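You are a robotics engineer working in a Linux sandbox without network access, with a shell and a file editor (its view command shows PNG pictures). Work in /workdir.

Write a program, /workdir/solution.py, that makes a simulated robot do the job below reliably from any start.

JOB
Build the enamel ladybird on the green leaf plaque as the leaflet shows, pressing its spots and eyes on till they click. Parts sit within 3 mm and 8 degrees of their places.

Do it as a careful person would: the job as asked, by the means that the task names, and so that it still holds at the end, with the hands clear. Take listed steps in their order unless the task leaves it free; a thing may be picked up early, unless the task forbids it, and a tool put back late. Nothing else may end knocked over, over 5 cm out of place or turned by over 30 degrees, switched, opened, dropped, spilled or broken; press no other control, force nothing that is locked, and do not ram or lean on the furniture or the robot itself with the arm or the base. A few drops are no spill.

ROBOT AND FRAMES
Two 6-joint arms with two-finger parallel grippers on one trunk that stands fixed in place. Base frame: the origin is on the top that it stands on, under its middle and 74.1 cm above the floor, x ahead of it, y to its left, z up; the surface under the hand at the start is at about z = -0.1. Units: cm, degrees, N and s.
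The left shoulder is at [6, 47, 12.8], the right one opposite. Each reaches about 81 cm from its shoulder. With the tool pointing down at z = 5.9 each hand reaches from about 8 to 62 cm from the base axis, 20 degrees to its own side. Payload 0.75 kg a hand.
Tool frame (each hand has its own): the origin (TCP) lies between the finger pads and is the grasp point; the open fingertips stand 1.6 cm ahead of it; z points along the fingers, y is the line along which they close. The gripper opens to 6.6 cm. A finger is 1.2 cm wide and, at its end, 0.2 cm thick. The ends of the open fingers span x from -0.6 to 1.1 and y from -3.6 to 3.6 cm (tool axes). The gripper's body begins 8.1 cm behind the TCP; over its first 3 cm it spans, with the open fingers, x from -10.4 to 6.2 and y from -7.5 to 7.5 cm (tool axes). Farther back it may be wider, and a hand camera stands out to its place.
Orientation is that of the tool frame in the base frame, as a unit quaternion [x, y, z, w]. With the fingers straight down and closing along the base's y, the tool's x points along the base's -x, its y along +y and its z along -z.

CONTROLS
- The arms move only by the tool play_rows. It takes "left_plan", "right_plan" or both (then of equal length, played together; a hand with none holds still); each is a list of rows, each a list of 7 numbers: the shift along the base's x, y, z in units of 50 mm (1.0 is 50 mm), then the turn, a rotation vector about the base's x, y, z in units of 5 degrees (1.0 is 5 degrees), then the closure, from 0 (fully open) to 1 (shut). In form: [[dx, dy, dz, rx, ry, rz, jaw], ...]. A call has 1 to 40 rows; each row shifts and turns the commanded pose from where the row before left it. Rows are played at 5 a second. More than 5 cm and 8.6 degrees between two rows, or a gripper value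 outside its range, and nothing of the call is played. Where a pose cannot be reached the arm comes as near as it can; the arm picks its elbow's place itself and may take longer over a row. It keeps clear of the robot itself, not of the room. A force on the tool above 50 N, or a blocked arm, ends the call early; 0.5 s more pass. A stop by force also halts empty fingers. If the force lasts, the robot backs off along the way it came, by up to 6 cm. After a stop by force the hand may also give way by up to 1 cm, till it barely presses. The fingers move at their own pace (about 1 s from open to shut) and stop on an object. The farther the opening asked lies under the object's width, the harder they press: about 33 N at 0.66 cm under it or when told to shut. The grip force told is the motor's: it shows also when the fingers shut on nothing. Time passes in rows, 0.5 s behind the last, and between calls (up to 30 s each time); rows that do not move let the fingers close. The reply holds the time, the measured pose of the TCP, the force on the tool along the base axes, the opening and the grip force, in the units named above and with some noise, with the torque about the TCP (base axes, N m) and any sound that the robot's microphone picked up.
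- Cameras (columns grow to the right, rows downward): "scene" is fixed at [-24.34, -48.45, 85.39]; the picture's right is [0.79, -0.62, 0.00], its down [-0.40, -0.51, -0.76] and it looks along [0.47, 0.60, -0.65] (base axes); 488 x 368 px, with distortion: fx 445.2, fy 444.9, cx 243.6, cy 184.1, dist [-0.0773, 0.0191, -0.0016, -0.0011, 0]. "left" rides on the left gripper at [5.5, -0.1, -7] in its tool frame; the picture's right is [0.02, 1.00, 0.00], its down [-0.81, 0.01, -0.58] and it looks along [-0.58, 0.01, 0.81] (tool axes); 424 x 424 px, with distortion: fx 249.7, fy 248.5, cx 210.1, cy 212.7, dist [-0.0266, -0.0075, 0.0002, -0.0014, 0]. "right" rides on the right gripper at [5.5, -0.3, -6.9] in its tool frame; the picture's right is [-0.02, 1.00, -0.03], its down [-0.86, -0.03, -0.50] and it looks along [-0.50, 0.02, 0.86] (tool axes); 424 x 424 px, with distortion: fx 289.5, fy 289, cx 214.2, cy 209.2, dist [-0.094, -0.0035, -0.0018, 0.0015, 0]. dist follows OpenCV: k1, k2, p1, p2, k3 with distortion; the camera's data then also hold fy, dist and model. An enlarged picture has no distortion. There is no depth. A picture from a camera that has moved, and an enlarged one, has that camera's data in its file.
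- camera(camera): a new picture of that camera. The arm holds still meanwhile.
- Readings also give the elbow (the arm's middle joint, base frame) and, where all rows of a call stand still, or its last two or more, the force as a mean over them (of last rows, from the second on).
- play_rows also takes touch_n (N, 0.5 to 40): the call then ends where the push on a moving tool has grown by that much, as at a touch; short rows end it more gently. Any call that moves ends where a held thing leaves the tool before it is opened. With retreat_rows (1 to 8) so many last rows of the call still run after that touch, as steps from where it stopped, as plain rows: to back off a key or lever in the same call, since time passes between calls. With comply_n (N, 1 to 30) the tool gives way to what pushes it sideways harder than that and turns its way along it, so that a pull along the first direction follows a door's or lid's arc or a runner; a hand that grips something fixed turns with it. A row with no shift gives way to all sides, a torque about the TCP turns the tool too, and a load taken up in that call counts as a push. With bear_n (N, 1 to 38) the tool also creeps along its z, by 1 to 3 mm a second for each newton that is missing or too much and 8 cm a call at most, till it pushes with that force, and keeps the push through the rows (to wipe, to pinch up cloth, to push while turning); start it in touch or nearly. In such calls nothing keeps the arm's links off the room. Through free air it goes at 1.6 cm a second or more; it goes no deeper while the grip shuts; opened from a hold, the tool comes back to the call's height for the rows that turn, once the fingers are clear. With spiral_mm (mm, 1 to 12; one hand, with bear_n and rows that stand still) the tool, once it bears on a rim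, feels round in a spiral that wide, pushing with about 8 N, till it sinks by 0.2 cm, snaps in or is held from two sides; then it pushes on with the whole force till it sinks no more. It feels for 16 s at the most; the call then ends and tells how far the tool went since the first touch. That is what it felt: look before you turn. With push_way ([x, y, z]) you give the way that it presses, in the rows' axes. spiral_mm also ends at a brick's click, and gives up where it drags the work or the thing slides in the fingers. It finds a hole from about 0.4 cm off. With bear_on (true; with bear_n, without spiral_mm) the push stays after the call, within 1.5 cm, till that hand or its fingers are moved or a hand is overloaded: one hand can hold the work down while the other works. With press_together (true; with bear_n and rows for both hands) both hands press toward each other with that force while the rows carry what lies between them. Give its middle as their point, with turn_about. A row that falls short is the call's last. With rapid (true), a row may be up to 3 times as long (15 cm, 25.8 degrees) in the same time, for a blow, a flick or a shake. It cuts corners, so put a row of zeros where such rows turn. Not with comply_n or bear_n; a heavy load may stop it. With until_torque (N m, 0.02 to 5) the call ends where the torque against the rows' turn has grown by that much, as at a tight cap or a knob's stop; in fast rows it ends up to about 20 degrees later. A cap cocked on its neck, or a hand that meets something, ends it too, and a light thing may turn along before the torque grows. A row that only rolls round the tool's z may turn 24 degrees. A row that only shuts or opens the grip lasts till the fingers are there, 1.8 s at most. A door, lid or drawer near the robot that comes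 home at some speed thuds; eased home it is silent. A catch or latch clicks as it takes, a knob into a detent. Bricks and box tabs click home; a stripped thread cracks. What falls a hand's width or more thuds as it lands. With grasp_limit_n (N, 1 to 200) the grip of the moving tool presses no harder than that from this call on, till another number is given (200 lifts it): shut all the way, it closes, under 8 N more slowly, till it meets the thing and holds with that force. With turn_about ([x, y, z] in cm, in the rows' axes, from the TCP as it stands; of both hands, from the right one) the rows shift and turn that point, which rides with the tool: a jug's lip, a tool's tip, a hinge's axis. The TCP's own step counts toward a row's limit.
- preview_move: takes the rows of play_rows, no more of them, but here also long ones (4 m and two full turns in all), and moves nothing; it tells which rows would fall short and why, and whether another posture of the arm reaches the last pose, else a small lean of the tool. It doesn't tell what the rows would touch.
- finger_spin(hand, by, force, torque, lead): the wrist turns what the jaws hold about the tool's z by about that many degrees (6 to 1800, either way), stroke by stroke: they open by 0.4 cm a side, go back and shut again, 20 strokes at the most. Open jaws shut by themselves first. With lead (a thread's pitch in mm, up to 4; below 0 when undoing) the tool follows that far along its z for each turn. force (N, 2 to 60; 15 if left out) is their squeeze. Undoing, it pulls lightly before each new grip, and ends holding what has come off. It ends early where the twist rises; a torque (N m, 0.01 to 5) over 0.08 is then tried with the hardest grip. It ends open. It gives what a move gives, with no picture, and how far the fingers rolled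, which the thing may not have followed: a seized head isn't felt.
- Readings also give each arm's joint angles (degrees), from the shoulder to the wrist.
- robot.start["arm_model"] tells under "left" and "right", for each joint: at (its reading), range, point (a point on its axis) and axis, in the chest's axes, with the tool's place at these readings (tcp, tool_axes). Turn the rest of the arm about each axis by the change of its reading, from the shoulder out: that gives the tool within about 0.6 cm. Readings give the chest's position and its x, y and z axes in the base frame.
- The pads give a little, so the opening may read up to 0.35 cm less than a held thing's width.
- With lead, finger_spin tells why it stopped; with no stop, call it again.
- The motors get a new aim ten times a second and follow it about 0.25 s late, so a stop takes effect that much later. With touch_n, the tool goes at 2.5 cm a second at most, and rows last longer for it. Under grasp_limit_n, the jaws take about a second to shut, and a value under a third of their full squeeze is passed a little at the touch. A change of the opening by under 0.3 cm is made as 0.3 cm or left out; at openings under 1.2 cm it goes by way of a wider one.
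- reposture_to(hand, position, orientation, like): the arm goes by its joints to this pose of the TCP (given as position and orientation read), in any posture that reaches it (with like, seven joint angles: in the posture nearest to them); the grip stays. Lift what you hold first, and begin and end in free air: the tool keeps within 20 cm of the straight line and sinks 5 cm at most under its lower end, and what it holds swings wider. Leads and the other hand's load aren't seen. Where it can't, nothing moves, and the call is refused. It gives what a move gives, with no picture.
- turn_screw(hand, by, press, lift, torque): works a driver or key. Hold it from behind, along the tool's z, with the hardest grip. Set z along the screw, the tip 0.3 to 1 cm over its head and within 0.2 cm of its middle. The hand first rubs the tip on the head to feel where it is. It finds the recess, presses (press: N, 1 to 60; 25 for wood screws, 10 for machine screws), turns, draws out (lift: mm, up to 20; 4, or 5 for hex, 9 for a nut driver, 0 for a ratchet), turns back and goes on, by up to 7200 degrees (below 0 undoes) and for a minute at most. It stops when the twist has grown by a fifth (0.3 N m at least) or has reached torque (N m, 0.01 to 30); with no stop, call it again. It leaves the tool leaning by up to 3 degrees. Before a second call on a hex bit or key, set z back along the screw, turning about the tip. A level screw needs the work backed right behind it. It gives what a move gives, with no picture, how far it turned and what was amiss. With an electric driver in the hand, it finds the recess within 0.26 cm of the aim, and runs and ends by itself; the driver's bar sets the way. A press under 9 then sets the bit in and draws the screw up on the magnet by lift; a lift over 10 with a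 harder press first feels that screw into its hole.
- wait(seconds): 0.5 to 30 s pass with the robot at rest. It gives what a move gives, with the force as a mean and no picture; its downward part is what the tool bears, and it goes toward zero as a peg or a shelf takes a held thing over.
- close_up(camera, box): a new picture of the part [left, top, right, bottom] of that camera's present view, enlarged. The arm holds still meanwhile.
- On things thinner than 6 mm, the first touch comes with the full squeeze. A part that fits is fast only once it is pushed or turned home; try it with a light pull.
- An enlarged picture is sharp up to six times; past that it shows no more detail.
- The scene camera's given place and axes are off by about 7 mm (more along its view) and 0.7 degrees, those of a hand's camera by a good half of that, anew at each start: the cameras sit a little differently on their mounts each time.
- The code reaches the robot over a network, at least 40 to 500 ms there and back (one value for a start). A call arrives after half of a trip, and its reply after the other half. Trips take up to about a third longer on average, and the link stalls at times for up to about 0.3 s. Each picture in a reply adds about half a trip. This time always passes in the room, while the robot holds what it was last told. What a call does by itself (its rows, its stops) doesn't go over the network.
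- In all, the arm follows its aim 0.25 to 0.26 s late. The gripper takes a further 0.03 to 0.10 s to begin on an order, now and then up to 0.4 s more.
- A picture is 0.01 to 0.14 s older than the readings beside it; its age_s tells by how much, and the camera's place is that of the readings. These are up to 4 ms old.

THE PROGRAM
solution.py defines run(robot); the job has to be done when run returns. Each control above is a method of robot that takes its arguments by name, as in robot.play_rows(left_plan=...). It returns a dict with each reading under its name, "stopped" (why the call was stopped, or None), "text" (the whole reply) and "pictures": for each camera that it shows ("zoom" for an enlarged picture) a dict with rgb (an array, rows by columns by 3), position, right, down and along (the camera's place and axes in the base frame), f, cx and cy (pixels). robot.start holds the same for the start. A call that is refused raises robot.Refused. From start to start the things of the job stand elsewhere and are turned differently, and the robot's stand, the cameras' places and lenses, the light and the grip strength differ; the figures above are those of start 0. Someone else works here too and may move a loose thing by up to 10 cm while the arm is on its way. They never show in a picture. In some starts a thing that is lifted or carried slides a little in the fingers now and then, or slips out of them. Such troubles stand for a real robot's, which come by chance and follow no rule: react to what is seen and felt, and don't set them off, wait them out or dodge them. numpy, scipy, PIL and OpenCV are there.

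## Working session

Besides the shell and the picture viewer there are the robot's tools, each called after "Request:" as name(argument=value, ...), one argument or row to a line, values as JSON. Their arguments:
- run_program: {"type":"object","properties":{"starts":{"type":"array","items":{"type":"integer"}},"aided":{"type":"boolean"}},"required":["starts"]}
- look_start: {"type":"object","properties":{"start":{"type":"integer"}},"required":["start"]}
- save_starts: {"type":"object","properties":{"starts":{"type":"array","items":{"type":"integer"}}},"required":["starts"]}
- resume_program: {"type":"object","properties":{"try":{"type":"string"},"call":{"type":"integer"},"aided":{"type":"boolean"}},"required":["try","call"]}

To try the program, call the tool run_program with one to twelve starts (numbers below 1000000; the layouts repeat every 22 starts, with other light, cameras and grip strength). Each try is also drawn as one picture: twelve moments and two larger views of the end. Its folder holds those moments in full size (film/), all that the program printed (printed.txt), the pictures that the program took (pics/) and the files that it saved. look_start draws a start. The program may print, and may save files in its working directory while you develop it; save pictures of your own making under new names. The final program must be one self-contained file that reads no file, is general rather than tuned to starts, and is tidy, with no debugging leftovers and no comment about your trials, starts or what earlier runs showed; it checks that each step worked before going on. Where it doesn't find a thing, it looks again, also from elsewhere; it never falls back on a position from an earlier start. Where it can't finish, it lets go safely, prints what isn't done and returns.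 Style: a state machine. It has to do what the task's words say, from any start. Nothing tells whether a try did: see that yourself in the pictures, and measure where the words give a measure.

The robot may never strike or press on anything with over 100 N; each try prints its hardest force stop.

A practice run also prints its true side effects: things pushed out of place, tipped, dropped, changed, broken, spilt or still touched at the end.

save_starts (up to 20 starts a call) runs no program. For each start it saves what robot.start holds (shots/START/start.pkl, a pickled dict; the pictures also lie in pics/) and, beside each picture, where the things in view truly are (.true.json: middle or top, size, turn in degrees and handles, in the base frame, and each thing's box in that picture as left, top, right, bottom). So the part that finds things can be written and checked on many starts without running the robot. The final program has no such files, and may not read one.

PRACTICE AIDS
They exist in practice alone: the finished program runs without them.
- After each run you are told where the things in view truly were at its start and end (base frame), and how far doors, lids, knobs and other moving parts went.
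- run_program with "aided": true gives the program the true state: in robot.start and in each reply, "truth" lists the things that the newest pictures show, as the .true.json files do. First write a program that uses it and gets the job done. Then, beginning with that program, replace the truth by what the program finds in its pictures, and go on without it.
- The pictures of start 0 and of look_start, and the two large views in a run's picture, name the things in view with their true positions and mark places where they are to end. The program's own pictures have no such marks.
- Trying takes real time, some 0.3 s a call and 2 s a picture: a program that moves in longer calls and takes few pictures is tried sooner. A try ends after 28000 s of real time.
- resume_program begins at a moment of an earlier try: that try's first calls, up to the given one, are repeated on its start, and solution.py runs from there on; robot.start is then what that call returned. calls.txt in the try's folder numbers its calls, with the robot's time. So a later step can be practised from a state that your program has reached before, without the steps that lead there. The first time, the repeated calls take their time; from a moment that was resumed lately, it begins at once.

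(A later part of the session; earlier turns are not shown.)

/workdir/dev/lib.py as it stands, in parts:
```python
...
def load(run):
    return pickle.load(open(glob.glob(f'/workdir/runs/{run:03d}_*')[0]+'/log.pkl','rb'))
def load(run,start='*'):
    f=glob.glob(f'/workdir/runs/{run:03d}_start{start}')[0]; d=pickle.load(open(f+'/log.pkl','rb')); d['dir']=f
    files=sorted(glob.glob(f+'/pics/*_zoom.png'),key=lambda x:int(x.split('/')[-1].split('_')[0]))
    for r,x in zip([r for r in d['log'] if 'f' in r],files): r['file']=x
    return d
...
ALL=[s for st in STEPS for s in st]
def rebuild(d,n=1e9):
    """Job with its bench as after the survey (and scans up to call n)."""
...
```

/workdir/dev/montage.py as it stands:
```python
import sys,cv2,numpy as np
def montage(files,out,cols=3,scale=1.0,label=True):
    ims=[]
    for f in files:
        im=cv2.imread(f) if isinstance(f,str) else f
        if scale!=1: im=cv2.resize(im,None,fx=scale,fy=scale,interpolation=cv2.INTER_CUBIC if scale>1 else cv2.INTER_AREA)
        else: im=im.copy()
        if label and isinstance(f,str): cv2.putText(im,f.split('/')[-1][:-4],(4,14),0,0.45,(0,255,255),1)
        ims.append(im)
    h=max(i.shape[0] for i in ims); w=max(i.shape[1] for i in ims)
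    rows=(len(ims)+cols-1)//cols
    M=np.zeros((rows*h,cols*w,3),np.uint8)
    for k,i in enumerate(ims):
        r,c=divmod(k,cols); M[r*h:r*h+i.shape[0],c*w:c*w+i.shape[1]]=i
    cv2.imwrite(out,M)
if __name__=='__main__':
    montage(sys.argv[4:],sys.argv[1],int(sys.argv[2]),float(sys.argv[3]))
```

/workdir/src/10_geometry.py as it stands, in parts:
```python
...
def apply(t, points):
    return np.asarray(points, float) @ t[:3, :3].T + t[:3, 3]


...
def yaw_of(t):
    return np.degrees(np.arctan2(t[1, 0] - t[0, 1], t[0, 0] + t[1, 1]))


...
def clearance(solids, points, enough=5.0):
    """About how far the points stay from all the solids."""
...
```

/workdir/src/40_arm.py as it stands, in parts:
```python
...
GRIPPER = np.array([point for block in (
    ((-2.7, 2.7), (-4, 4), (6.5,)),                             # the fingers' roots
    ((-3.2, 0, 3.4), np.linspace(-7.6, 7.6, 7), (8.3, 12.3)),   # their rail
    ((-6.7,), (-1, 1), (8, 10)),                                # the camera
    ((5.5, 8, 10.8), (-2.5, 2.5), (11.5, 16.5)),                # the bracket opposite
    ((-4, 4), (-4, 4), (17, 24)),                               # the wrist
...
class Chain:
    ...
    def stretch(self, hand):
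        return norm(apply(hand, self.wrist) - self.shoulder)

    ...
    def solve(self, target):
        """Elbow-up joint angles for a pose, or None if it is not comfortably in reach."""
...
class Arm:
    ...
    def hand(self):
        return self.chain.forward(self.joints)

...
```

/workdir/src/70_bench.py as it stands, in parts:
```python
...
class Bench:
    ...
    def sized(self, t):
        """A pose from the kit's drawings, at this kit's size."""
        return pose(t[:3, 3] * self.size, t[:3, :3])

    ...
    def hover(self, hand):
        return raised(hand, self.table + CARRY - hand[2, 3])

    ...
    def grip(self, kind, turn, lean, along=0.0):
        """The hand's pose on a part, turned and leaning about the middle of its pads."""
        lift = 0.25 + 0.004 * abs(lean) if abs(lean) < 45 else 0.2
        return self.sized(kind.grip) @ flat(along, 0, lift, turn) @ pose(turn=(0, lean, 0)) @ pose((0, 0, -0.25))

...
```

```bash
cd /workdir && cat src/80_job.py; cat dev/trace.py dev/lib.py dev/stat.py dev/tw_drop.py dev/build.sh
```

```text
# ---------------------------------------------------------------- the job

SNAP_TRAVEL = 0.13      # how far a spot or an eye sinks as it clicks
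HARDEST_PRESS = 44


class Job:
    """The state machine: each state is a method that returns the next one."""

    def __init__(self, robot):
        self.robot, self.bench = robot, Bench(robot)
        self.calibration = Calibration(self.bench.arms)
        self.todo = [seat for step in STEPS for seat in step]
        self.tries, self.doubts = collections.Counter(), []
        self.arm = self.part = self.grip = self.gripped = self.held = self.aside = None

    def run(self):
        state = self.prepare
        while state:
            try:
                state = state()
            except (Hindered, self.robot.Refused) as trouble:
                print("Trouble:", trouble)
                state = None if state == self.finish else self.finish

    @property
    def seat(self):
        return self.todo[0]

    @property
    def width(self):
        return self.part.kind.width * self.bench.size

    def tried(self, what, most):
        """Counts a try at the present seat, and tells whether there have been too many."""
        self.tries[what, self.seat] += 1
        return self.tries[what, self.seat] > most

    # ---- getting ready

    def prepare(self):
        """Clears the view, and finds each hand's fingers in its own camera."""
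        for arm in self.bench.arms:
            self.bench.park(arm)
            pictures = []
            for opening in (3.5, 1.5, FULL_OPENING):
                arm.open_to(opening)
                reach = opening / 2 + 1.3
                pictures.append(arm.look(apply(arm.hand, level(box(-1.5, 1.5, -reach, reach), 1))))
            fit = sight_fingers(pictures, arm.mount)
            if fit.support > 0.45:
                self.calibration.add_fingers(arm, fit)
        return self.find_plaque

    def find_plaque(self):
        bench, arm = self.bench, self.bench.left
        for x, y, yaw in ((28, 17, 0), (24, 30, -30), (30, 45, 0), (18, 8, -30), (34, 22, -60)):
            bench.travel(arm, flat(x, y, 28, yaw))
            picture = arm.look()
            fit = search_plaque(picture, PLAQUE, bench.table, bench.size)
            if fit:
                self.calibration.new_place(picture.camera @ fit.placed)
                self.calibration.add_plaque(arm, picture, fit)
                return self.calibrate
        return self.finish

    def calibrate(self):
        """Looks at the plaque from many postures, to learn where the hands truly are."""
        bench, calibration = self.bench, self.calibration
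        for arm, count in ((bench.left, 10), (bench.right, 7)):
            for k, joints in enumerate(varied_postures(arm, calibration.plaque[:3, 3], count)):
                bench.travel(arm, arm.chain.forward(joints))
                placed = calibration.plaque @ scaling(calibration.size)
                picture = arm.look(apply(placed, PLAQUE[0].points), 1.3 if k < 2 else 1.0)
                fit = sight(PLAQUE, picture, inv(picture.camera) @ placed, (3, 3, 3, 4, 4, 4), [picture.fingers],
                            5 if k < 3 else 2, 0.6)
                fit = sight(PLAQUE, picture, fit.placed, (3, 3, 3, 6, 6, 6), [picture.fingers], 0, 0.2)
                if fit.support > 0.6:
                    calibration.add_plaque(arm, picture, fit)
        bench.table, bench.size, bench.plaque = calibration.table, calibration.size, calibration.plaque
        return self.survey

    def survey(self):
        """Finds the leaflets, to keep clear of them, and then the parts."""
        bench, pictures = self.bench, []
        for arm, ys in ((bench.right, (-8, -18, -30, -42, -52)), (bench.left, (42, 30, 20, 10))):
            for y in ys:
                bench.travel(arm, flat(34 - abs(y - arm.chain.shoulder[1]) / 4, y, 25, 0))
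                pictures.append(arm.look())
            bench.casts[arm.side] = np.median([p.rgb[:160:4, ::4] + 10.0 for p in pictures[-4:]], (0, 1, 2))
        bench.fixed += boards(pictures, bench.table)
        for y, x in itertools.product((52, 34, 16, -2, -20), (16, 35, 54)):
            bench.scan(np.array([x, y]), KINDS)
        return self.choose

    # ---- fetching a part

    def choose(self):
        """Settles which part goes on next, and whether it has to be laid somewhere easier first."""
        if not self.todo or self.tried("choose", 14):
            return self.finish
        bench, seat = self.bench, self.seat
        wanted = sum(other.kind is seat.kind for other in self.todo)
        parts = sorted((part for part in bench.loose if part.kind is seat.kind), key=lambda part: -part.score)[:wanted]
        if not parts:
            return self.search
        grips, fittings = bench.grips(seat.kind), {}
        for grip, dislike in grips:
            if self._posture(grip) not in fittings:
                fittings[self._posture(grip)] = bench.fitting(seat, grip)[0], dislike, grip
        easiest = min(strain + dislike for strain, dislike, _ in fittings.values())
        ways = [(strain + fittings[self._posture(grip)][0], part, grip)
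                for part in parts for strain, grip in bench.takings(bench.left, part, grips)]
        strain, self.part, self.grip = min(ways, key=lambda way: way[0], default=(np.inf, None, None))
        self.arm, self.aside = bench.left, None
        if strain > 1.5 * easiest + (1.2 if not self.tries["relay", seat] else 9):
            ways = [(way[0] + 0.5 * (arm is bench.right), arm, part, way[1]) for arm in bench.arms for part in parts
                    for way in bench.takings(arm, part, grips) or bench.takings(arm, part, bench.rough_grips(part))]
            for _, arm, part, grip in sorted(ways, key=lambda way: way[0])[:8]:
                aside = bench.free_place(arm, part, grip)
                if aside is not None:
                    self.arm, self.part, self.grip, self.aside = arm, part, grip, aside
                    return self.pick
        return self.pick if strain < np.inf else self.search

    def _posture(self, grip):
        """What matters of a grip when the part is fitted."""
        return round(grip[2, 0], 2), 0 if self.seat.kind.round else round(yaw_of(grip)) % 360

    def search(self):
        """Looks the table over again, from other places, for the kind of part that is due."""
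        if self.tried("search", 3):
            return self.finish
        bench, kind = self.bench, self.seat.kind
        shift = 6 * self.tries["search", self.seat] - 12
        known = sum(part.kind is kind for part in bench.loose)
        for y, x in itertools.product((16, 34, -2, 52, -20), (35, 16, 54)):
            bench.scan(np.array([x, y]) + shift, [kind], (-8, shift))
            if sum(part.kind is kind for part in bench.loose) > known:
                break
        return self.choose

    def _sight_loose(self, slack):
        """Looks at the part from where the hand is; tells how far off it lay, infinite if it is gone."""
        part, arm = self.part, self.arm
        picture = arm.look(apply(part.placed, part.kind.points), 1.2 + (0.8 + 2 * slack) / np.ptp(part.kind.rim))
        fit = fit_part(part.kind, part.size, [picture], part.pose, self.bench.things(part), slack=slack, blur=0.15)
        if fit.support < 0.5:
            return np.inf
        before, part.pose = part.middle, fit.pose
        return norm(part.middle - before)

    def pick(self):
        bench, arm, part = self.bench, self.arm, self.part
        bench.travel(arm, bench.hover(part.pose @ self.grip))
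        arm.open_to(self.width + ROOMY)
        off = self._sight_loose(1.0)
        if off > 0.6:
            return self.relocate if off == np.inf else self.choose
        for height in (2.8, 2.0):
            arm.slide(raised(part.pose @ self.grip, height), 0.7 if height > 2 else 0.2)
        if self._sight_loose(0.4) > 0.6:
            return self.relocate
        arm.lower(np.zeros(3), (part.pose @ self.grip)[:3, 3], 1.0, 0.12)
        arm.ease()
        off = self._sight_loose(0.3)
        miss = gap(part.pose @ self.grip, arm.hand)[:3]
        if off > 0.4 or miss[2] > 0.2:
            return self.relocate
        arm.open_to(0)
        miss[2] = gap(part.pose @ self.grip, arm.hand)[2]
        self.held = self.gripped = pose(-arm.hand[:3, :3].T @ miss * [1, 0, 1]) @ inv(self.grip)
        if not -0.5 < arm.opening - self.width < 0.2:
            arm.open_to(self.width + ROOMY)
            return self.relocate
        bench.loose.remove(part)
        bench.rise(arm)
        if not arm.holding:
            return self.lost
        return self.fit if self.aside is None else self.lay_aside

    def _sight_held(self):
        """Finds how the part sits in the fingers; tells whether it still sits well."""
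        arm, part = self.arm, self.part
        if not arm.holding or not -0.5 < arm.opening - self.width < 0.2:
            return False
        part.pose = arm.hand @ self.held
        picture = arm.look(apply(part.placed, part.kind.points), 1.15 + 1.2 / np.ptp(part.kind.rim))
        pads = self.grip @ pose((0, 0, 0.3))

        def fitted(spread, slack):
            fit = Fit(part.kind.solids, [picture], lambda x: [inv(arm.mount) @ held(x) @ scaling(part.size)],
                      (*spread, 0.01 if part.kind.round else 0.3), [[picture.fingers]], slack, 0.06 + slack / 5)
            return fit.support, held(fit.x)

        def held(x):
            return self.gripped @ pads @ pose(x[:3], x[3:]) @ inv(pads)

        support, self.held = fitted((0.3, 0.03, 0.03, 0.3, 0.5), 0.3)
        slid_support, slid = fitted((0.6, 0.05, 0.6, 1, 10), 1.2)
        if slid_support > support + 0.1:
            support, self.held, self.gripped = slid_support, slid, slid
        return support > 0.5 and tilt_of(self.grip @ self.held) < 10

    def relocate(self):
        """The part is not as it was thought to lie: looks round that place."""
        bench, part = self.bench, self.part
        known = bench.count(part.kind)
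        bench.loose = [other for other in bench.loose if norm(other.middle - part.middle) > 6]
        bench.rise(self.arm)
        bench.scan(part.middle, KINDS)
        return self.choose if bench.count(part.kind) >= known else self.find_fallen

    def slipped(self):
        """The part has left the fingers, or sits so badly in them that it has to be taken anew."""
        if self.arm.has_lost():
            return self.lost
        self.aside = self.bench.free_place(self.arm, self.part, self.grip)
        return self.finish if self.aside is None else self.lay_aside

    def lost(self):
        """The part has left the fingers about here."""
        self.part.pose = self.arm.hand @ self.held
        self.bench.rise(self.arm)
        return self.find_fallen

    def find_fallen(self):
        """Looks for the part, lying anyhow, in widening rings round where it was last."""
        bench, kind, middle = self.bench, self.part.kind, self.part.middle[:2]
        for shift, aside in [((0, 0), (0, 0)), ((0, 0), (-9, 9)), *((shift, (0, 0)) for shift in circle(0, 0, 13, 6))]:
            part = bench.find_fallen(middle + shift, kind, aside)
            if part:
                self.part = part
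                if bench.misfit(self.seat, part.pose) < 0.3:
                    return self.press_top if kind.round and not self.arm.clicked else self.tick_off
                bench.loose.append(part)
                break
        return self.choose

    def lay_aside(self):
        bench, arm, part = self.bench, self.arm, self.part
        bench.travel(arm, bench.hover(self.aside))
        for height in (2.5, 1.5):
            if arm.holding:
                arm.slide(raised(self.aside, height), 0.7 if height > 2 else 0.2)
        if not arm.holding:
            return self.lost
        height = arm.set_down(apply(arm.hand @ self.held, bench.size * part.kind.points)[:, 2].min() - bench.table)
        part.pose = arm.hand @ self.held
        if not arm.holding or (height > 0.6 and not self.tried("clutter", 2)):
            bench.clutter = np.vstack([bench.clutter, part.middle[:2]])
            bench.rise(arm)
            return self.slipped
        arm.open_to(self.width + ROOMY)
        bench.rise(arm)
        self.tries["relay", self.seat] += 1
        if tilt_of(part.pose) > 12:
            return self.find_fallen
        part.pose, part.score = flat(*part.pose[:2, 3], bench.table, yaw_of(part.pose)), 2.0
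        bench.loose.append(part)
        return self.choose

    # ---- building

    def _sight_plaque(self):
        """Finds the plaque anew around the seat, as the hand's camera now has it."""
        bench, arm, seat = self.bench, self.arm, self.seat
        around = np.vstack([hole + level(circle(0, 0, 3.5, 8), 0) for hole in seat.kind.holes])
        picture = arm.look(apply(bench.placed @ seat.pose, around))
        screens = [picture.fingers]
        if arm.holding:
            screens.append((seat.kind.solids, inv(arm.mount) @ self.held @ scaling(bench.size), 0.08))
        pivot = pose(apply(seat.pose, seat.kind.holes.mean(0)) * bench.size)

        def where(x):
            return raised(bench.plaque, bench.table - bench.plaque[2, 3]) @ pivot @ flat(*x) @ inv(pivot)

        fit = Fit(bench.built, [picture], lambda x: [inv(picture.camera) @ where(x) @ scaling(bench.size)],
                  (0.3, 0.3, 0.04, 0.5), [screens], 0.5, 0.12)
        if fit.support > 0.5:
            bench.plaque = where(fit.x)
        return fit.support > 0.5

    def follow_plaque(self):
        """The plaque is not where it was: looks for it with a free hand's camera."""
        bench = self.bench
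        if self.tried("plaque", 4):
            return self.finish
        for shift in ((0, 0, 0), (0, 8, 0), (0, -8, 0), (-8, 0, 0), (8, 0, 0)):
            picture = bench.view(bench.plaque[:3, 3] + shift, 42, 24)
            fit = picture and search_plaque(picture, bench.built, bench.table, bench.size)
            if fit:
                found = picture.camera @ fit.placed
                bench.plaque = flat(*found[:2, 3], bench.table, yaw_of(found))
                break
        return self.fit if self.arm.holding else self.choose

    def fit(self):
        """Brings the part's holes over their pins and lowers it on them."""
        bench, arm, seat, kind = self.bench, self.arm, self.seat, self.seat.kind
        strain, where = bench.fitting(seat, self.grip)
        if strain == np.inf:
            return self.slipped
        pin, holes = seat.pin * bench.size, kind.holes.mean(0) * bench.size
        bench.travel(arm, bench.hover(bench.plaque @ where @ self.grip))
        for heights in ((1.6, 0.9, 0.75, 0.6), ()):
            if not self._sight_held():
                return self.slipped
            if not self._sight_plaque():
                return self.follow_plaque
            for height in heights:
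                target = raised(bench.plaque @ where @ inv(self.held), pin + height)
                if height > 0.8 or abs(gap(arm.hand, target)[3:]).max() > 0.6:
< truncated lines 316-327 >
...binds:
                arm.wiggle(point, angle if len(kind.holes) == 1 else angle / 2)
            arm.ease()
            if not binds:
                break
        if height > pin - 0.25 or not arm.holding:
            bench.rise(arm)
            return self.fit if arm.holding and not self.tried("fit", 1) else self.slipped
        return self.press if kind.round else self.release

    def _press_on(self, travel):
        """Bears down harder and harder till there is a click, or the hand has sunk that far."""
        arm, z = self.arm, self.arm.hand[2, 3]
        for force in range(8, HARDEST_PRESS + 1, 4):
            if arm.clicked or z - arm.hand[2, 3] > travel or norm(arm.force) > 44 or not arm.push(force):
                break
        arm.push(0)
        return arm.clicked

    def press(self):
        """Presses a spot or an eye on with the fingers that hold it."""
        self._press_on(0.4)
        return self.release

    def press_top(self):
        """Presses it again with the tips of the shut fingers, which cannot slide past it."""
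        bench, arm, seat = self.bench, self.arm, self.seat
        if self.tried("press", 3):
            self.doubts.append(f"no click was heard from a {seat.kind.name}")
            return self.tick_off
        hand = bench.plaque @ bench.fitting(seat, self.grip)[1] @ self.grip
        edge = np.array([-0.4 * np.clip(6 * hand[2, 0], -1, 1), 0, 0])
        top = apply(bench.placed @ seat.pose, (0, 0, seat.kind.height))
        hand = pose(top, hand[:3, :3]) @ pose(-edge)
        bench.travel(arm, bench.hover(hand))
        arm.open_to(0)
        arm.slide(raised(hand, 1.5), 0.3)
        arm.lower(edge, top, 0.6, 0.1)
        arm.ease()
        self._press_on(0.5)
        bench.rise(arm)
        return self.check

    def release(self):
        self.arm.open_to(self.width + LET_GO)
        self.bench.rise(self.arm)
        return self.check

    def check(self):
        """Looks whether the part sits in its place."""
        bench, arm, seat = self.bench, self.arm, self.seat
        arm.open_to(FULL_OPENING)
        bench.seated.append(seat)
        self._sight_plaque()
        bench.seated.remove(seat)
        picture = arm.look(apply(bench.placed @ seat.pose, seat.kind.points), 1.4)
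        placed = inv(picture.camera) @ bench.placed
        fit = sight(seat.kind.solids, picture, placed @ seat.pose, (0.05, 0.05, 0.5, 3, 3, 3),
                    [picture.fingers, (bench.built, placed, -0.02)], 0.5, 0.2)
        self.part.pose = bench.plaque @ bench.sized(seat.pose)
        seen = picture.camera @ fit.placed @ scaling(1 / bench.size)
        sunk = min(apply(inv(self.part.pose) @ seen, seat.kind.middle)[2] - seat.kind.middle[2], 0)
        if fit.support < 0.55 or bench.misfit(seat, raised(seen, -sunk)) > 0.27:
            return self.find_fallen
        return self.press_top if seat.kind.round and not arm.clicked else self.tick_off

    def tick_off(self):
        self.bench.seated.append(self.todo.pop(0))
        return self.choose

    def finish(self):
        for arm in self.bench.arms:
            self.bench.park(arm)
        if self.todo or self.doubts:
            print("Not done:", ", ".join(self.doubts + [seat.kind.name for seat in self.todo]))


def run(robot):
    Job(robot).run()


# ======== development tracing
import pickle,time,sys,os
np.set_printoptions(precision=2,suppress=True,linewidth=200)
LOG=[]; TR=open('trace.txt','w'); T0=time.time(); os.makedirs('ov',exist_ok=True)
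def say(*a): print(*a,file=TR,flush=True)
class Spy:
    def __init__(s,r): s.r=r; s.start=r.start; s.Refused=r.Refused; s.last={}; s.n=0
    def __getattr__(s,n):
        def f(**k):
            s.last=getattr(s.r,n)(**k); s.n+=1
            if s.last.get('stopped'): say('  STOP',s.n,s.last['stopped']); print('STOP',s.n,s.last['stopped'])
            for l in s.last['text'].split('\n'):
                if any(w in l.lower() for w in('sound','click','thud','heard')): say('  SOUND',s.n,l)
            return s.last
        return f
_look=Arm.look
def look(arm,*a,**k):
    p=_look(arm,*a,**k); p.n=arm.robot.n+1; b=JOB.bench
    LOG.append(dict(tag=sys._getframe(1).f_code.co_name,state=STATE,n=p.n,cam=arm.side,f=p.f,cx=p.middle[0]+.5,cy=p.middle[1]+.5,position=p.told[:3,3],right=p.told[:3,0],down=p.told[:3,1],along=p.told[:3,2],
        angles=p.angles,camera=p.camera,opening=arm.opening,mount=arm.mount,truth=arm.robot.last.get('truth'),plaque=b.plaque,size=b.size,table=b.table,
        seated=[ALL.index(s) for s in b.seated],seat=ALL.index(JOB.seat) if JOB.todo else None,held=JOB.held,grip=JOB.grip,cast=b.casts.get(arm.side),
        kind=JOB.part and JOB.part.kind.name,pose=JOB.part and JOB.part.pose))
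    return p
Arm.look=look
ALL=[s for st in STEPS for s in st]; STATE=''
_init=Fit.__init__
def init(fit,*a,**k):
    _init(fit,*a,**k); fr=sys._getframe(1); names=[]
    while fr: names.append(fr.f_code.co_name); fr=fr.f_back
    if 'find_parts' in names or 'search_plaque' in names or 'fit_fallen' in names or STATE in('prepare','calibrate'): return
    who=[n for n in names if n not in('sight','fit_part','<genexpr>','<listcomp>')][0]; p=fit.pictures[0]; T=fit.place(fit.x)[0]
    say(f'  #{p.n} {who} sup {fit.support:.2f}/{fit.count} x',fit.x)
    im=(255*(p.rgb[:,:,::-1]/255.)**.75).astype(np.uint8).copy()
    for u in np.round(p.project(apply(T,outline_samples(fit.solids,T,p,fit.screens[0],5)[0]))).astype(int): im[u[1],u[0]]=(255,255,0)
    cv2.putText(im,f'{p.n} {who} {fit.support:.2f}',(4,14),0,0.5,(0,255,255),1); cv2.imwrite(f'ov/{p.n:04d}{who}.png',im)
Fit.__init__=init
_lower=Arm.lower
def lower(arm,point,goal,gate,*a,**k):
    E=[]; f0=arm.follow
    def fol(*a,**k):
        E.append(apply(arm.hand,point)-goal); return f0(*a,**k)
    arm.follow=fol; H=arm.hand
    try: r=_lower(arm,point,goal,gate,*a,**k)
    finally: del arm.follow
    E.append(apply(arm.hand,point)-goal)
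    say(f'  lower gate {gate:.2f}:',' '.join(f'{norm(e[:2])*100:.0f}@{e[2]*100:.0f}' for e in E),'turned',gap(H,arm.hand)[3:],f'stretch {arm.chain.stretch(arm.hand):.0f}')
    return r
Arm.lower=lower
_push=Arm.push
def push(arm,b):
    H=arm.hand; r=_push(arm,b); say('  push',b,gap(H,arm.hand)[:3],arm.force,arm.opening); return r
_wig=Arm.wiggle
def wig(arm,*a):
    H=arm.hand; _wig(arm,*a); say('  WIGGLE',gap(H,arm.hand))
Arm.wiggle=wig
Arm.push=push
_open=Arm.open_to
def open_to(arm,w,**k):
    H=arm.hand; _open(arm,w,**k)
    if w==0 or STATE=='release': say(f'  jaws {w:.2f} ->',arm.opening,gap(H,arm.hand))
Arm.open_to=open_to
def traced(name):
    f=getattr(Job,name)
    def g(job):
        global STATE; STATE=name; b=job.bench
        say(f'[{job.robot.n}] {time.time()-T0:.0f}s {name}',(ALL.index(job.seat),job.seat.kind.name) if job.todo else '')
        if name in ODD: print(job.robot.n,name,job.todo and ALL.index(job.seat),end='; ')
        r=f(job)
        if name=='calibrate': say(job.calibration.x,(job.calibration._misses(job.calibration.x)**2).sum(1).round(0))
        if name in('survey','relocate','search'): say('  ',len(b.fixed)-6,[f'{p.kind.name} {p.middle[0]:.0f},{p.middle[1]:.0f} {p.score:.2f}' for p in sorted(b.loose,key=lambda p:p.kind.name)])
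        if name=='choose' and r==job.pick: say('  ',job.arm.side,job.part.middle,f'yaw {yaw_of(job.part.pose@job.grip):.0f} grip {yaw_of(job.grip):.0f} lean {-np.degrees(np.arcsin(job.grip[2,0])):.0f}',None if job.aside is None else job.aside[:2,3])
        return r
    g.__name__=name; setattr(Job,name,g)
USUAL='prepare find_plaque calibrate survey choose pick lay_aside fit press release check finish inspect tick_off'.split()
ODD=[n for n,f in vars(Job).items() if callable(f) and n[0]!='_' and n not in USUAL+['run','tried']]
for _n in USUAL+ODD:
    if hasattr(Job,_n): traced(_n)
_ff=fit_fallen
def fit_fallen(suspect,eye,pictures,table,things):
    t=time.time(); r=_ff(suspect,eye,pictures,table,things); T=[(t['centre'],t['tilt']) for t in JOB.robot.last.get('truth') or [] if r.kind.name in t['name'] and norm(t['centre']-r.middle)<3]
    say(f'  #{pictures[0].n} fallen {suspect.score:.2f} {r.score:.2f}',r.middle,f'tilt {tilt_of(r.pose):.0f} truth',T,f'{time.time()-t:.0f}s')
    LOG[-1]['fallen']=dict(kind=r.kind.name,suspect=suspect.pose,eye=eye,ns=[p.n for p in pictures],result=r.pose,score=r.score,truth=T); ims=[]
    for p in pictures:
        im=(255*(p.rgb[:,:,::-1]/255.)**.75).astype(np.uint8).copy(); W=inv(p.camera)@r.placed
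        for u in np.round(p.project(apply(W,outline_samples(r.kind.solids,W,p,(),4)[0]))).astype(int): im[u[1],u[0]]=(255,255,0)
        cv2.putText(im,f'{p.n} {r.score:.2f}',(4,14),0,0.5,(0,255,255),1); ims.append(im)
    cv2.imwrite(f'ov/{pictures[0].n:04d}fallen.png',np.hstack(ims))
    return r
def tweak(job): pass
def run(robot):
    global JOB
    robot=Spy(robot); JOB=Job(robot); tweak(JOB)
    try: JOB.run()
    finally:
        st=dict(robot.start); st['pictures']={k:{a:b for a,b in v.items() if a!='rgb'} for k,v in st['pictures'].items()}
        pickle.dump({'start':st,'log':LOG},open('log.pkl','wb')); print(f'{time.time()-T0:.0f}s real')
import glob,sys,pickle,time
sys.path.insert(0,'/workdir/dev')
for _f in sorted(glob.glob('/workdir/src/*.py')):
    exec(compile(open(_f).read(),_f,'exec'))
from montage import montage
np.set_printoptions(precision=3,suppress=True,linewidth=170)
def draw(pic,items,scale=1,text=''):
    im=cv2.resize(pic.rgb[:,:,::-1],None,fx=scale,fy=scale,interpolation=cv2.INTER_CUBIC).copy()
    cols=[(255,0,255),(255,255,0),(0,255,255),(0,0,255)]
    for k,it in enumerate(items):
        solids,placed=it[:2]
        pts,w=outline_samples(solids,placed,pic,it[2] if len(it)>2 else (),spacing=4/scale)
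        for u in pic.project(apply(placed,pts)):
            u=np.round((u+.5)*scale-.5).astype(int); im[u[1],u[0]]=cols[k%4]
    if text: cv2.putText(im,text,(4,14),0,0.45,(0,255,255),1)
    return im
def load(run):
    return pickle.load(open(glob.glob(f'/workdir/runs/{run:03d}_*')[0]+'/log.pkl','rb'))
def load(run,start='*'):
    f=glob.glob(f'/workdir/runs/{run:03d}_start{start}')[0]; d=pickle.load(open(f+'/log.pkl','rb')); d['dir']=f
    files=sorted(glob.glob(f+'/pics/*_zoom.png'),key=lambda x:int(x.split('/')[-1].split('_')[0]))
    for r,x in zip([r for r in d['log'] if 'f' in r],files): r['file']=x
    return d
def plot(series,w=600,h=300,text=''):
    im=np.full((h,w,3),255,np.uint8); A=np.vstack([np.c_[x,y] for x,y in series]); lo,hi=A.min(0),A.max(0)+1e-9
    for (x,y),c in zip(series,[(0,0,0),(0,0,255),(255,0,0),(0,160,0),(200,0,200),(0,160,200)]):
        u=(np.c_[x,y]-lo)/(hi-lo)*[w-20,-(h-30)]+[10,h-10]
        cv2.polylines(im,[u.astype(np.int32)],False,c,1,cv2.LINE_AA)
        for p in u.astype(int): cv2.circle(im,tuple(map(int,p)),2,c,-1)
    cv2.putText(im,f'{text} x {lo[0]:.2f}..{hi[0]:.2f} y {lo[1]:.2f}..{hi[1]:.2f}',(4,14),0,0.45,(0,0,0),1)
    return im
def pics(d,tag,test=lambda r:True,final=True):
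    import re
    end=[r for r in d['log'] if r['tag']=='end']; out=[]
    ch={s:Chain(d['start'],s) for s in('left','right')}
    for r in d['log']:
        if 'f' in r and re.search(tag,r['tag']) and test(r):
            p=Picture(r if 'rgb' in r else dict(r,rgb=cv2.imread(r['file'])[:,:,::-1])); p.side=r['cam']; p.n=r.get('n'); p.rec=r; p.angles=r['angles']; p.opening=r['opening']; p.camera=r['camera']; M=r['mount']
            if end and final:
                M=end[0]['mounts'][r['cam']]; p.camera=ch[r['cam']].forward(p.angles+end[0]['offsets'][r['cam']])@M
            p.fingers=(finger_solids(p.opening),inv(M),.12); out.append(p)
    return out
def truth(d):
    T={}
    for r in [d['start']]+d['log']:
        for t in r.get('truth') or []: T[(t['name'],)+tuple(t['centre'][:2])]=t
    return list(T.values())
class Dummy:
    Refused=RuntimeError
    def __init__(s,d):
        s.start=dict(d['start']); s.start['pictures']={k:dict(v,rgb=np.zeros((8,8,3),np.uint8)) for k,v in s.start['pictures'].items()}
ALL=[s for st in STEPS for s in st]
def rebuild(d,n=1e9):
    """Job with its bench as after the survey (and scans up to call n)."""
    job=Job(Dummy(d)); b=job.bench; r=[r for r in d['log'] if r['n']<=n][-1]
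    b.table,b.size,b.plaque=r['table'],r['size'],r['plaque']; b.seated=[ALL[i] for i in r['seated']]; job.todo=[s for s in ALL if s not in b.seated]
    for a in b.arms: a.mount=[r for r in d['log'] if r['cam']==a.side][-1]['mount']
    b.fixed+=boards(pics(d,'survey'),b.table)
    for p in pics(d,'view',lambda r:r['state']=='survey'):
        mid=on_plane(p,np.array([212.,212]),b.table); b.casts[p.side]=p.rec['cast']
        b.loose=distinct(b.loose+[q for q in find_parts(p,KINDS,b.size,b.table,mid,p.rec['cast']) if not q.overlaps([PLAQUE[0].at(b.placed)]) and clearance(b.fixed,q.middle[None])>0])
    return job
import sys,re,glob,numpy as np,collections
np.set_printoptions(precision=2,suppress=True,linewidth=200)
S=collections.defaultdict(list)
for f in sorted(glob.glob(f'/workdir/runs/{int(sys.argv[1]):03d}_*/trace.txt')):
    kind='';st=f.split('start')[1].split('/')[0]; L=open(f).read().split('\n'); snaps=[]; wig=0; fits=0
    for i,l in enumerate(L):
        m=re.match(r"\[\d+\] \d+s (\w+) \((\d+), '(.*)'",l)
        if m: state=m[1]; kind=m[3].replace('left ','').replace('right ',''); fits+=state=='fit'
        m=re.match(r'  #(\d+) (\w+) sup ([\d.]+)/\d+ x \[(.*)\]',l)
        if m and not (m[2]=='fitted' and 'fitted' in L[i-1] and L[i-1].split()[0]==l.split()[0]): S[m[2],kind].append((float(m[3]),np.array(m[4].split(),float),st+'#'+m[1]))
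        if 'heard: snap' in l: snaps.append(L[i+1].split()[1] if 'push' in L[i+1] else '?')
        wig+='WIGGLE' in l
    print(st,'fits',fits,'wiggles',wig,'snaps',' '.join(snaps))
for k,v in sorted(S.items()):
    if len(sys.argv)>2 and not re.search(sys.argv[2],k[0]): continue
    s=np.array([a[0] for a in v]); X=np.array([a[1] for a in v]); o=np.argsort(s)
    print(*k,len(v),'med',np.median(s).round(2),'low',' '.join(f'{s[i]}:{v[i][2]}' for i in o[:2]),'|x|max',abs(X[s>.55]).max(0))
def tweak(job):
    seed=int(abs(job.robot.start['left_position'][0])*100+abs(job.robot.start['left_force'][0])*10); rng=np.random.default_rng(seed); done=set(); fit=Job.fit
    if seed%DROP_EVERY: return
    print('DROPS',end=' ')
    def dropping(job):
        if job.seat in done or rng.random()>(.6 if job.seat.kind is LEG else .8): done.add(job.seat); return fit(job)
        done.add(job.seat); b=job.bench; H=b.hover(b.plaque@b.fitting(job.seat,job.grip)[1]@job.grip); G=pose((*rng.uniform(-4,4,2),0))@H
        b.travel(job.arm,G if job.arm.chain.solve(G) is not None and b.room(G)>1 else H); say('DROP'); job.arm.open_to(job.width+1); job.arm.open_to(0)
        return job.slipped
    Job.fit=dropping
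#!/bin/bash
# build.sh [tweak files...]: traced build
cd /workdir; cat src/*.py dev/trace.py "$@" > solution.py; mkdir -p /tmp/smoke; cd /tmp/smoke; python3 /workdir/solution.py
```

```bash
cd /workdir && sed -n 312,332p src/80_job.py; grep -n "choose\|search\|relocate\|slipped\|lay_aside\|left\|right" runs/018_start113/trace.txt | tail -60 | cut -c1-200
```

```text
                return self.follow_plaque
            for height in heights:
                target = raised(bench.plaque @ where @ inv(self.held), pin + height)
                if height > 0.8 or abs(gap(arm.hand, target)[3:]).max() > 0.6:
                    arm.slide(target, 0.5 if height > 1 else 0.15)
        things = [solid.at(bench.placed) for solid in bench.built]
        tips = apply(bench.plaque @ where @ inv(self.held), finger_points(self.width))
        short = SNAP_TRAVEL * kind.round
        while clearance(things, tips + [0, 0, short]) < 0.03 and short < pin / 2:
            short += 0.03
        point, goal = apply(self.held, holes), apply(bench.plaque @ where, holes) + [0, 0, short]
        arm.clicked = False
        for angle in (2, 3.5, 0):
            height = short + arm.lower(point, goal, pin - short)
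            binds = angle and not kind.round and short + 0.18 < height < pin - 0.25
            if binds:
                arm.wiggle(point, angle if len(kind.holes) == 1 else angle / 2)
            arm.ease()
            if not binds:
                break
        if height > pin - 0.25 or not arm.holding:
8:[105] 167s choose (0, 'leg')
9:   left [45.02 35.6   0.17] yaw 1 grip 0 lean -0 None
30:[147] 198s choose (1, 'leg')
31:   left [39.12 40.99  0.17] yaw 10 grip 0 lean -0 None
52:[188] 233s choose (2, 'leg')
53:   left [36.81 30.78  0.17] yaw -14 grip 0 lean -0 None
74:[225] 270s choose (3, 'leg')
75:   left [33.58 36.75  0.17] yaw -39 grip 0 lean -0 None
96:[270] 314s choose (4, 'leg')
97:   left [38.55 46.27  0.17] yaw -38 grip 0 lean -0 None
118:[312] 353s choose (5, 'leg')
119:   left [52.04 26.8   0.17] yaw -11 grip 0 lean -12 [41.47 44.1 ]
126:[331] 368s lay_aside (5, 'leg')
127:[342] 379s choose (5, 'leg')
128:   left [41.85 44.2   0.17] yaw -11 grip 0 lean -0 None
149:[383] 412s choose (6, 'feeler')
150:   left [44.69 47.77  0.17] yaw -0 grip 0 lean -0 None
171:[423] 446s choose (7, 'feeler')
172:   left [56.51 44.82  0.17] yaw 4 grip 180 lean -0 [42.31 48.02]
179:[447] 467s lay_aside (7, 'feeler')
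180:[456] 475s choose (7, 'feeler')
181:   left [41.56 47.91  0.17] yaw 4 grip 180 lean -0 [42.31 48.02]
188:[479] 489s lay_aside (7, 'feeler')
189:[489] 497s choose (7, 'feeler')
190:   left [41.68 48.1   0.17] yaw 5 grip 180 lean -0 [42.31 48.02]
197:[509] 509s lay_aside (7, 'feeler')
198:[522] 519s choose (7, 'feeler')
199:   left [42.36 48.07  0.17] yaw 5 grip 180 lean -0 [42.31 48.03]
206:[550] 534s lay_aside (7, 'feeler')
207:[559] 541s choose (7, 'feeler')
208:   left [41.79 48.    0.17] yaw 5 grip 180 lean -0 [42.31 48.02]
215:[585] 554s lay_aside (7, 'feeler')
216:[595] 562s choose (7, 'feeler')
217:   left [41.62 48.09  0.17] yaw 5 grip 180 lean -0 [42.31 48.03]
224:[621] 576s lay_aside (7, 'feeler')
225:[632] 586s choose (7, 'feeler')
226:   left [41.9  47.86  0.17] yaw 5 grip 180 lean -0 [42.31 48.03]
233:[658] 602s lay_aside (7, 'feeler')
234:[667] 611s choose (7, 'feeler')
235:   left [42.13 48.24  0.17] yaw 5 grip 180 lean -0 [42.31 48.03]
242:[690] 625s lay_aside (7, 'feeler')
243:[699] 634s choose (7, 'feeler')
244:   left [41.97 48.03  0.17] yaw 5 grip 180 lean -0 [42.31 48.03]
251:[726] 650s lay_aside (7, 'feeler')
252:[737] 661s choose (7, 'feeler')
253:   left [42.   48.02  0.17] yaw 5 grip 180 lean -0 [42.31 48.03]
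260:[761] 677s lay_aside (7, 'feeler')
261:[770] 686s choose (7, 'feeler')
262:   left [41.48 48.19  0.17] yaw 5 grip 180 lean -0 [42.31 48.03]
269:[793] 702s lay_aside (7, 'feeler')
270:[805] 713s choose (7, 'feeler')
271:   left [42.02 47.79  0.17] yaw 5 grip 180 lean -0 [42.31 48.03]
278:[826] 727s lay_aside (7, 'feeler')
279:[836] 737s choose (7, 'feeler')
280:   left [42.23 47.97  0.17] yaw 5 grip 180 lean -0 [42.31 48.03]
287:[863] 752s lay_aside (7, 'feeler')
288:[872] 759s choose (7, 'feeler')
289:   left [42.1  47.9   0.17] yaw 5 grip 180 lean -0 [42.31 48.02]
296:[893] 771s lay_aside (7, 'feeler')
297:[904] 780s choose (7, 'feeler')
```

```bash
cd /workdir && ls runs/018_start113 | head -20; ls runs/018_start113/film; ls runs | tail -30
```

```text
calls.txt
film
film.png
log.pkl
ov
pics
printed.txt
solution.py
trace.txt
00_0s.png
01_45s.png
02_93s.png
03_139s.png
04_211s.png
05_296s.png
06_365s.png
07_502s.png
08_696s.png
09_856s.png
10_1000s.png
11_1151s.png
011_start15
011_start21
011_start3
011_start4
012_start1
013_start1
014_start0
014_start21
015_start100
015_start101
015_start102
015_start103
015_start104
015_start105
015_start106
015_start107
016_start1
017_start1
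018_start107
018_start108
018_start109
018_start110
018_start111
018_start112
018_start113
018_start114
018_start115
018_start116
018_start117
018_start128
```

View /workdir/runs/018_start113/film/11_1151s.png

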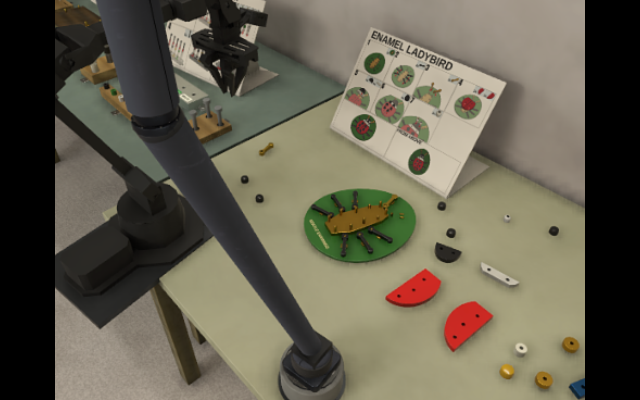

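```bash
cd /workdir && cat dev/t5.py; cat > dev/t7.py <<'E'
from lib import *
import sys
run,st=int(sys.argv[1]),int(sys.argv[2])
d=load(run,st); job=rebuild(d); b=job.bench
print(b.plaque[:3,3],yaw_of(b.plaque),b.size)
for s in b.fixed[6:]: print(s.points.round(1).tolist())
for i in map(int,sys.argv[3:]):
    seat=ALL[i]
    for arm in b.arms:
      for turn in (0,180):
        for lean in (0,12,-12,24,-24,36,-36):
            g=b.grip(seat.kind,turn,lean); hand=b.plaque@b.sized(seat.pose)@g
            j=arm.chain.solve(hand)
            print(arm.side,turn,lean,hand[:3,3],f'yaw {yaw_of(hand):.0f} stretch {arm.chain.stretch(hand):.1f}',j,'room',round(min(clearance(b.fixed,apply(t,GRIPPER)) for t in(hand,b.hover(hand))),1))
E
cd dev; python3 t7.py 18 113 7
```

```text
from lib import *
for st,xy in ((100,(55.4,37.9)),(104,(57.7,39)),(106,(58.6,35.2)),(103,(16.6,36.9))):
    d=load(15,st); job=rebuild(d); b=job.bench
    for q in b.loose:
        if q.score<1.6: continue
        w=min([(w[0],a.side,round(yaw_of(q.pose@w[1])),round(tilt_of(w[1]))) for a in b.arms for w in b.takings(a,q,b.grips(q.kind)+b.rough_grips(q))],default=(99,))
        if w[0]>1: print(st,q.kind.name,q.middle.round(0),w)
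[34.338 13.801 -0.24 ] -28.442424237195667 0.9668254754618193
[[52.2, 2.6, -0.3], [70.1, -0.7, -0.3], [77.3, 38.6, -0.3], [59.4, 41.9, -0.3], [68.2, -0.3, 27.9], [70.1, -0.7, 27.9], [77.3, 38.6, 27.9], [75.3, 39.0, 27.9]]
[[42.1, -56.0, -0.3], [60.1, -58.8, -0.3], [63.0, -40.4, -0.3], [44.9, -37.6, -0.3], [58.2, -58.5, 27.7], [60.1, -58.8, 27.7], [63.0, -40.4, 27.7], [61.0, -40.1, 27.7]]
left 0 0 [40.595  7.995  0.949] yaw -56 stretch 53.3 [48.481 39.85  68.054 -0.012 72.149 -8.007] room 5.0
left 0 12 [40.566  8.038  1.002] yaw -56 stretch 57.6 [49.108 51.333 47.438 -1.533 93.185 -7.307] room 5.0
left 0 -12 [40.624  7.952  1.002] yaw -56 stretch 48.8 [47.735 31.548 83.775  2.247 52.886 -9.927] room 5.0
left 0 24 [40.539  8.08   1.066] yaw -56 stretch 61.6 None room 5.0
left 0 -24 [40.651  7.91   1.066] yaw -56 stretch 44.4 [ 46.878  25.636  96.94    6.925  33.968 -14.557] room 5.0
left 0 36 [40.514  8.117  1.141] yaw -56 stretch 65.2 None room 4.5
left 0 -36 [40.676  7.873  1.141] yaw -56 stretch 40.2 [ 45.935  22.197 108.034  23.562  15.521 -31.384] room 5.0
left 180 0 [40.595  7.995  0.949] yaw 124 stretch 52.8 None room 5.0
left 180 12 [40.624  7.952  1.002] yaw 124 stretch 48.4 None room 5.0
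left 180 -12 [40.566  8.038  1.002] yaw 124 stretch 57.2 None room 5.0
left 180 24 [40.651  7.91   1.066] yaw 124 stretch 44.0 [ 46.791  25.152  98.219   7.174  33.098 165.102] room 5.0
left 180 -24 [40.539  8.08   1.066] yaw 124 stretch 61.2 None room 5.0
left 180 36 [40.676  7.873  1.141] yaw 124 stretch 39.8 None room 5.0
left 180 -36 [40.514  8.117  1.141] yaw 124 stretch 64.8 None room 4.7
right 0 0 [40.595  7.995  0.949] yaw -56 stretch 65.7 None room 5.0
right 0 12 [40.566  8.038  1.002] yaw -56 stretch 63.9 None room 5.0
right 0 -12 [40.624  7.952  1.002] yaw -56 stretch 67.5 None room 5.0
right 0 24 [40.539  8.08   1.066] yaw -56 stretch 62.4 None room 5.0
right 0 -24 [40.651  7.91   1.066] yaw -56 stretch 69.5 None room 5.0
right 0 36 [40.514  8.117  1.141] yaw -56 stretch 61.1 None room 4.5
right 0 -36 [40.676  7.873  1.141] yaw -56 stretch 71.3 None room 5.0
right 180 0 [40.595  7.995  0.949] yaw 124 stretch 65.8 None room 5.0
right 180 12 [40.624  7.952  1.002] yaw 124 stretch 67.7 None room 5.0
right 180 -12 [40.566  8.038  1.002] yaw 124 stretch 64.1 None room 5.0
right 180 24 [40.651  7.91   1.066] yaw 124 stretch 69.6 None room 5.0
right 180 -24 [40.539  8.08   1.066] yaw 124 stretch 62.5 None room 5.0
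right 180 36 [40.676  7.873  1.141] yaw 124 stretch 71.5 None room 5.0
right 180 -36 [40.514  8.117  1.141] yaw 124 stretch 61.2 None room 4.7
```

```bash
cd /workdir && grep -n "" runs/018_start110/trace.txt | awk -F: '$1>168 && $1<215' | cut -c1-260
```

```text
169:  #468 _sight_loose sup 0.68/219 x [ 0.04 -0.06 -0.01 -0.13]
170:  jaws 0.00 -> 0.55 [-0.02  0.03 -0.02 -0.05  0.01 -0.19]
171:[471] 484s lay_aside (7, 'feeler')
172:[480] 492s choose (7, 'feeler')
173:   left [41.69 46.    0.32] yaw 150 grip 0 lean -12 None
174:[480] 492s pick (7, 'feeler')
175:  #484 _sight_loose sup 0.69/199 x [-0.14  0.1   0.01  0.02]
176:  #487 _sight_loose sup 0.72/242 x [ 0.16 -0.06  0.02 -0.11]
177:  lower gate 1.00: 6@195 12@150 7@130 17@123 3@117 4@106 4@93 3@78 7@65 15@42 4@30 5@17 4@7 12@4 turned [0.12 0.62 0.4 ] stretch 41
178:  #501 _sight_loose sup 0.58/249 x [-0.07  0.05 -0.02 -0.09]
179:  jaws 0.00 -> 0.55 [-0.11 -0.03 -0.01 -0.02  0.14  0.02]
180:[504] 508s fit (7, 'feeler')
181:  #507 fitted sup 0.54/139 x [ 0.11  0.03 -0.01 -0.02 -0.28 -0.16]
182:  #507 fitted sup 0.57/139 x [ 0.08  0.02  0.09  0.09  1.16 -0.09]
183:  #508 _sight_plaque sup 0.88/504 x [-0.01  0.03 -0.02 -0.03]
184:  #511 fitted sup 0.58/141 x [ 0.11  0.03 -0.   -0.08 -0.24 -0.17]
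185:  #511 fitted sup 0.51/140 x [ 0.15  0.02 -0.04 -0.71  0.11  0.07]
186:  #512 _sight_plaque sup 0.90/435 x [-0.02  0.02 -0.01  0.  ]
187:  lower gate 0.94: 1@162 4@164 16@111 23@98 10@96 8@95 1@99 3@95 13@98 1@102 9@97 5@98 3@98 3@98 4@98 5@98 6@97 6@97 6@97 turned [-0.31 -0.32 -0.53] stretch 51
188:[532] 538s fit (7, 'feeler')
189:  #535 fitted sup 0.56/142 x [ 0.11  0.03 -0.01 -0.07 -0.06 -0.18]
190:  #535 fitted sup 0.52/139 x [ 0.12  0.03 -0.05  0.38 -0.27 -0.1 ]
191:  #536 _sight_plaque sup 0.88/545 x [-0.01 -0.   -0.01 -0.03]
192:  #539 fitted sup 0.55/141 x [ 0.11  0.03 -0.01 -0.1  -0.11 -0.18]
193:  #539 fitted sup 0.47/139 x [ 0.16  0.01  0.02 -0.88 -2.52 -0.05]
194:  #540 _sight_plaque sup 0.90/437 x [ 0.01 -0.02 -0.02  0.  ]
195:  lower gate 0.94: 26@155 23@121 2@104 5@98 16@97 6@96 7@96 6@95 6@95 6@95 6@95 6@95 8@94 5@96 3@95 5@94 turned [-0.16  0.05 -0.64] stretch 51
196:[557] 564s slipped (7, 'feeler')
197:  jaws 0.00 -> 0.55 [ 0.   -0.    0.02 -0.01 -0.01  0.  ]
198:[558] 564s lay_aside (7, 'feeler')
199:[569] 576s choose (7, 'feeler')
200:   left [42.29 45.78  0.32] yaw -24 grip 0 lean -12 None
201:[569] 576s pick (7, 'feeler')
202:  #573 _sight_loose sup 0.67/176 x [-0.03 -0.08 -0.01  0.1 ]
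203:  #576 _sight_loose sup 0.58/241 x [ 0.    0.01  0.02 -0.2 ]
204:  lower gate 1.00: 21@183 8@142 6@116 10@92 4@74 4@61 7@59 4@50 7@26 6@3 turned [-0.02  0.23  0.1 ] stretch 33
205:  #586 _sight_loose sup 0.60/253 x [ 0.01 -0.05  0.02 -0.53]
206:  jaws 0.00 -> 0.55 [-0.04  0.04 -0.08  0.01 -0.1  -0.06]
207:[589] 588s fit (7, 'feeler')
208:  #592 fitted sup 0.50/145 x [ 0.06  0.03 -0.01 -0.04 -0.12 -0.15]
209:  #592 fitted sup 0.48/142 x [ 0.17  0.04 -0.35 -0.73 -3.44 -0.03]
210:  #593 _sight_plaque sup 0.88/518 x [ 0.01  0.02 -0.01 -0.  ]
211:  #596 fitted sup 0.56/144 x [ 0.06  0.03 -0.   -0.04 -0.09 -0.1 ]
212:  #596 fitted sup 0.53/144 x [ 0.1   0.03 -0.03 -0.54 -4.59 -0.15]
213:  #597 _sight_plaque sup 0.90/437 x [ 0.    0.   -0.   -0.03]
214:  lower gate 0.85: 8@165 9@133 9@109 1@92 9@87 9@87 6@87 7@87 8@87 8@87 8@87 8@87 8@88 8@88 8@88 9@88 8@87 8@87 turned [-0.08 -0.02 -0.05] stretch 52
```

```bash
cd /workdir && sed -n 1,8p runs/018_start115/trace.txt | cut -c1-900;  grep -n "(18," runs/018_start115/trace.txt | head -3; awk '/\(18,/{f=1} f' runs/018_start115/trace.txt | head -24 | cut -c1-260
```

```text
[0] 0s prepare (0, 'leg')
[14] 16s find_plaque (0, 'leg')
[16] 22s calibrate (0, 'leg')
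[ 0.67  0.28 -0.27 -1.81 -0.66  0.58  0.23  0.11  0.52  0.37  0.11  0.06 -0.35  0.18 -0.43  1.16  0.06  2.49  0.26  0.62  0.12 -0.71  0.13  0.21 -0.05  1.01 37.11 13.1   3.75] [ 6.  1.  7.  3.  3.  6.  6.  2.  3.  3. 20. 14.  3.  3.  0.  4. 16.  4.  8.  4.]
[53] 101s survey (0, 'leg')
   2 ['collar 45,-8 1.85', 'eye 53,-16 1.87', 'eye 20,42 1.86', 'feeler 36,28 1.82', 'feeler 48,30 1.78', 'head 42,-25 1.79', 'left wing case 25,-18 1.82', 'leg 34,39 1.80', 'leg 35,34 1.79', 'leg 47,35 1.79', 'leg 49,47 1.78', 'leg 35,44 1.76', 'leg 44,43 1.56', 'right wing case 28,-9 1.74', 'spot 11,24 1.95', 'spot 36,-15 1.95', 'spot 24,34 1.95', 'spot 49,-7 1.94', 'spot 46,-3 1.94', 'spot 12,31 1.94', 'spot 22,61 1.53', 'spot 34,67 1.53']
[103] 173s choose (0, 'leg')
   left [33.8  38.78  0.45] yaw -8 grip 0 lean -0 None
532:[1303] 1622s choose (18, 'eye')
534:[1303] 1623s pick (18, 'eye')
539:[1318] 1632s relocate (18, 'eye')
[1303] 1622s choose (18, 'eye')
   left [20.15 42.2   0.59] yaw -60 grip -60 lean 12 [41.95 46.  ]
[1303] 1623s pick (18, 'eye')
  #1307 _sight_loose sup 1.00/120 x [-0.03 -0.08 -0.  ]
  #1310 _sight_loose sup 0.98/164 x [ 0.02 -0.01  0.03]
  lower gate 1.00: 5@159 7@159 7@159 7@159 7@159 7@159 7@159 7@159 turned [0.04 0.09 0.06] stretch 22
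  #1319 _sight_loose sup 0.99/170 x [ 0.01 -0.01  0.01]
[1318] 1632s relocate (18, 'eye')
   2 ['eye 53,-16 1.87', 'eye 20,42 1.86', 'spot 22,61 1.53', 'spot 34,67 1.53']
[1323] 1636s choose (18, 'eye')
   left [20.1  42.11  0.59] yaw -60 grip -60 lean 12 [41.95 46.  ]
[1323] 1636s pick (18, 'eye')
  #1327 _sight_loose sup 1.00/123 x [0.04 0.01 0.01]
  #1330 _sight_loose sup 0.96/165 x [0.01 0.   0.02]
  lower gate 1.00: 10@192 8@162 8@162 8@162 8@162 8@162 8@162 8@162 8@162 turned [-0.03  0.05  0.13] stretch 22
  #1340 _sight_loose sup 1.00/168 x [-0.01 -0.01  0.01]
[1339] 1645s relocate (18, 'eye')
   2 ['eye 20,42 1.88', 'eye 53,-16 1.87', 'spot 22,61 1.53', 'spot 34,67 1.53']
[1344] 1649s choose (18, 'eye')
   left [20.12 42.12  0.59] yaw -60 grip -60 lean 12 [41.95 46.  ]
[1344] 1649s pick (18, 'eye')
  #1348 _sight_loose sup 1.00/121 x [ 0.01 -0.    0.  ]
  #1351 _sight_loose sup 0.99/163 x [ 0.01 -0.01  0.04]
  lower gate 1.00: 4@190 6@179 8@173 8@173 8@173 8@173 8@173 8@173 8@173 8@173 turned [-0.02  0.01 -0.04] stretch 22
```

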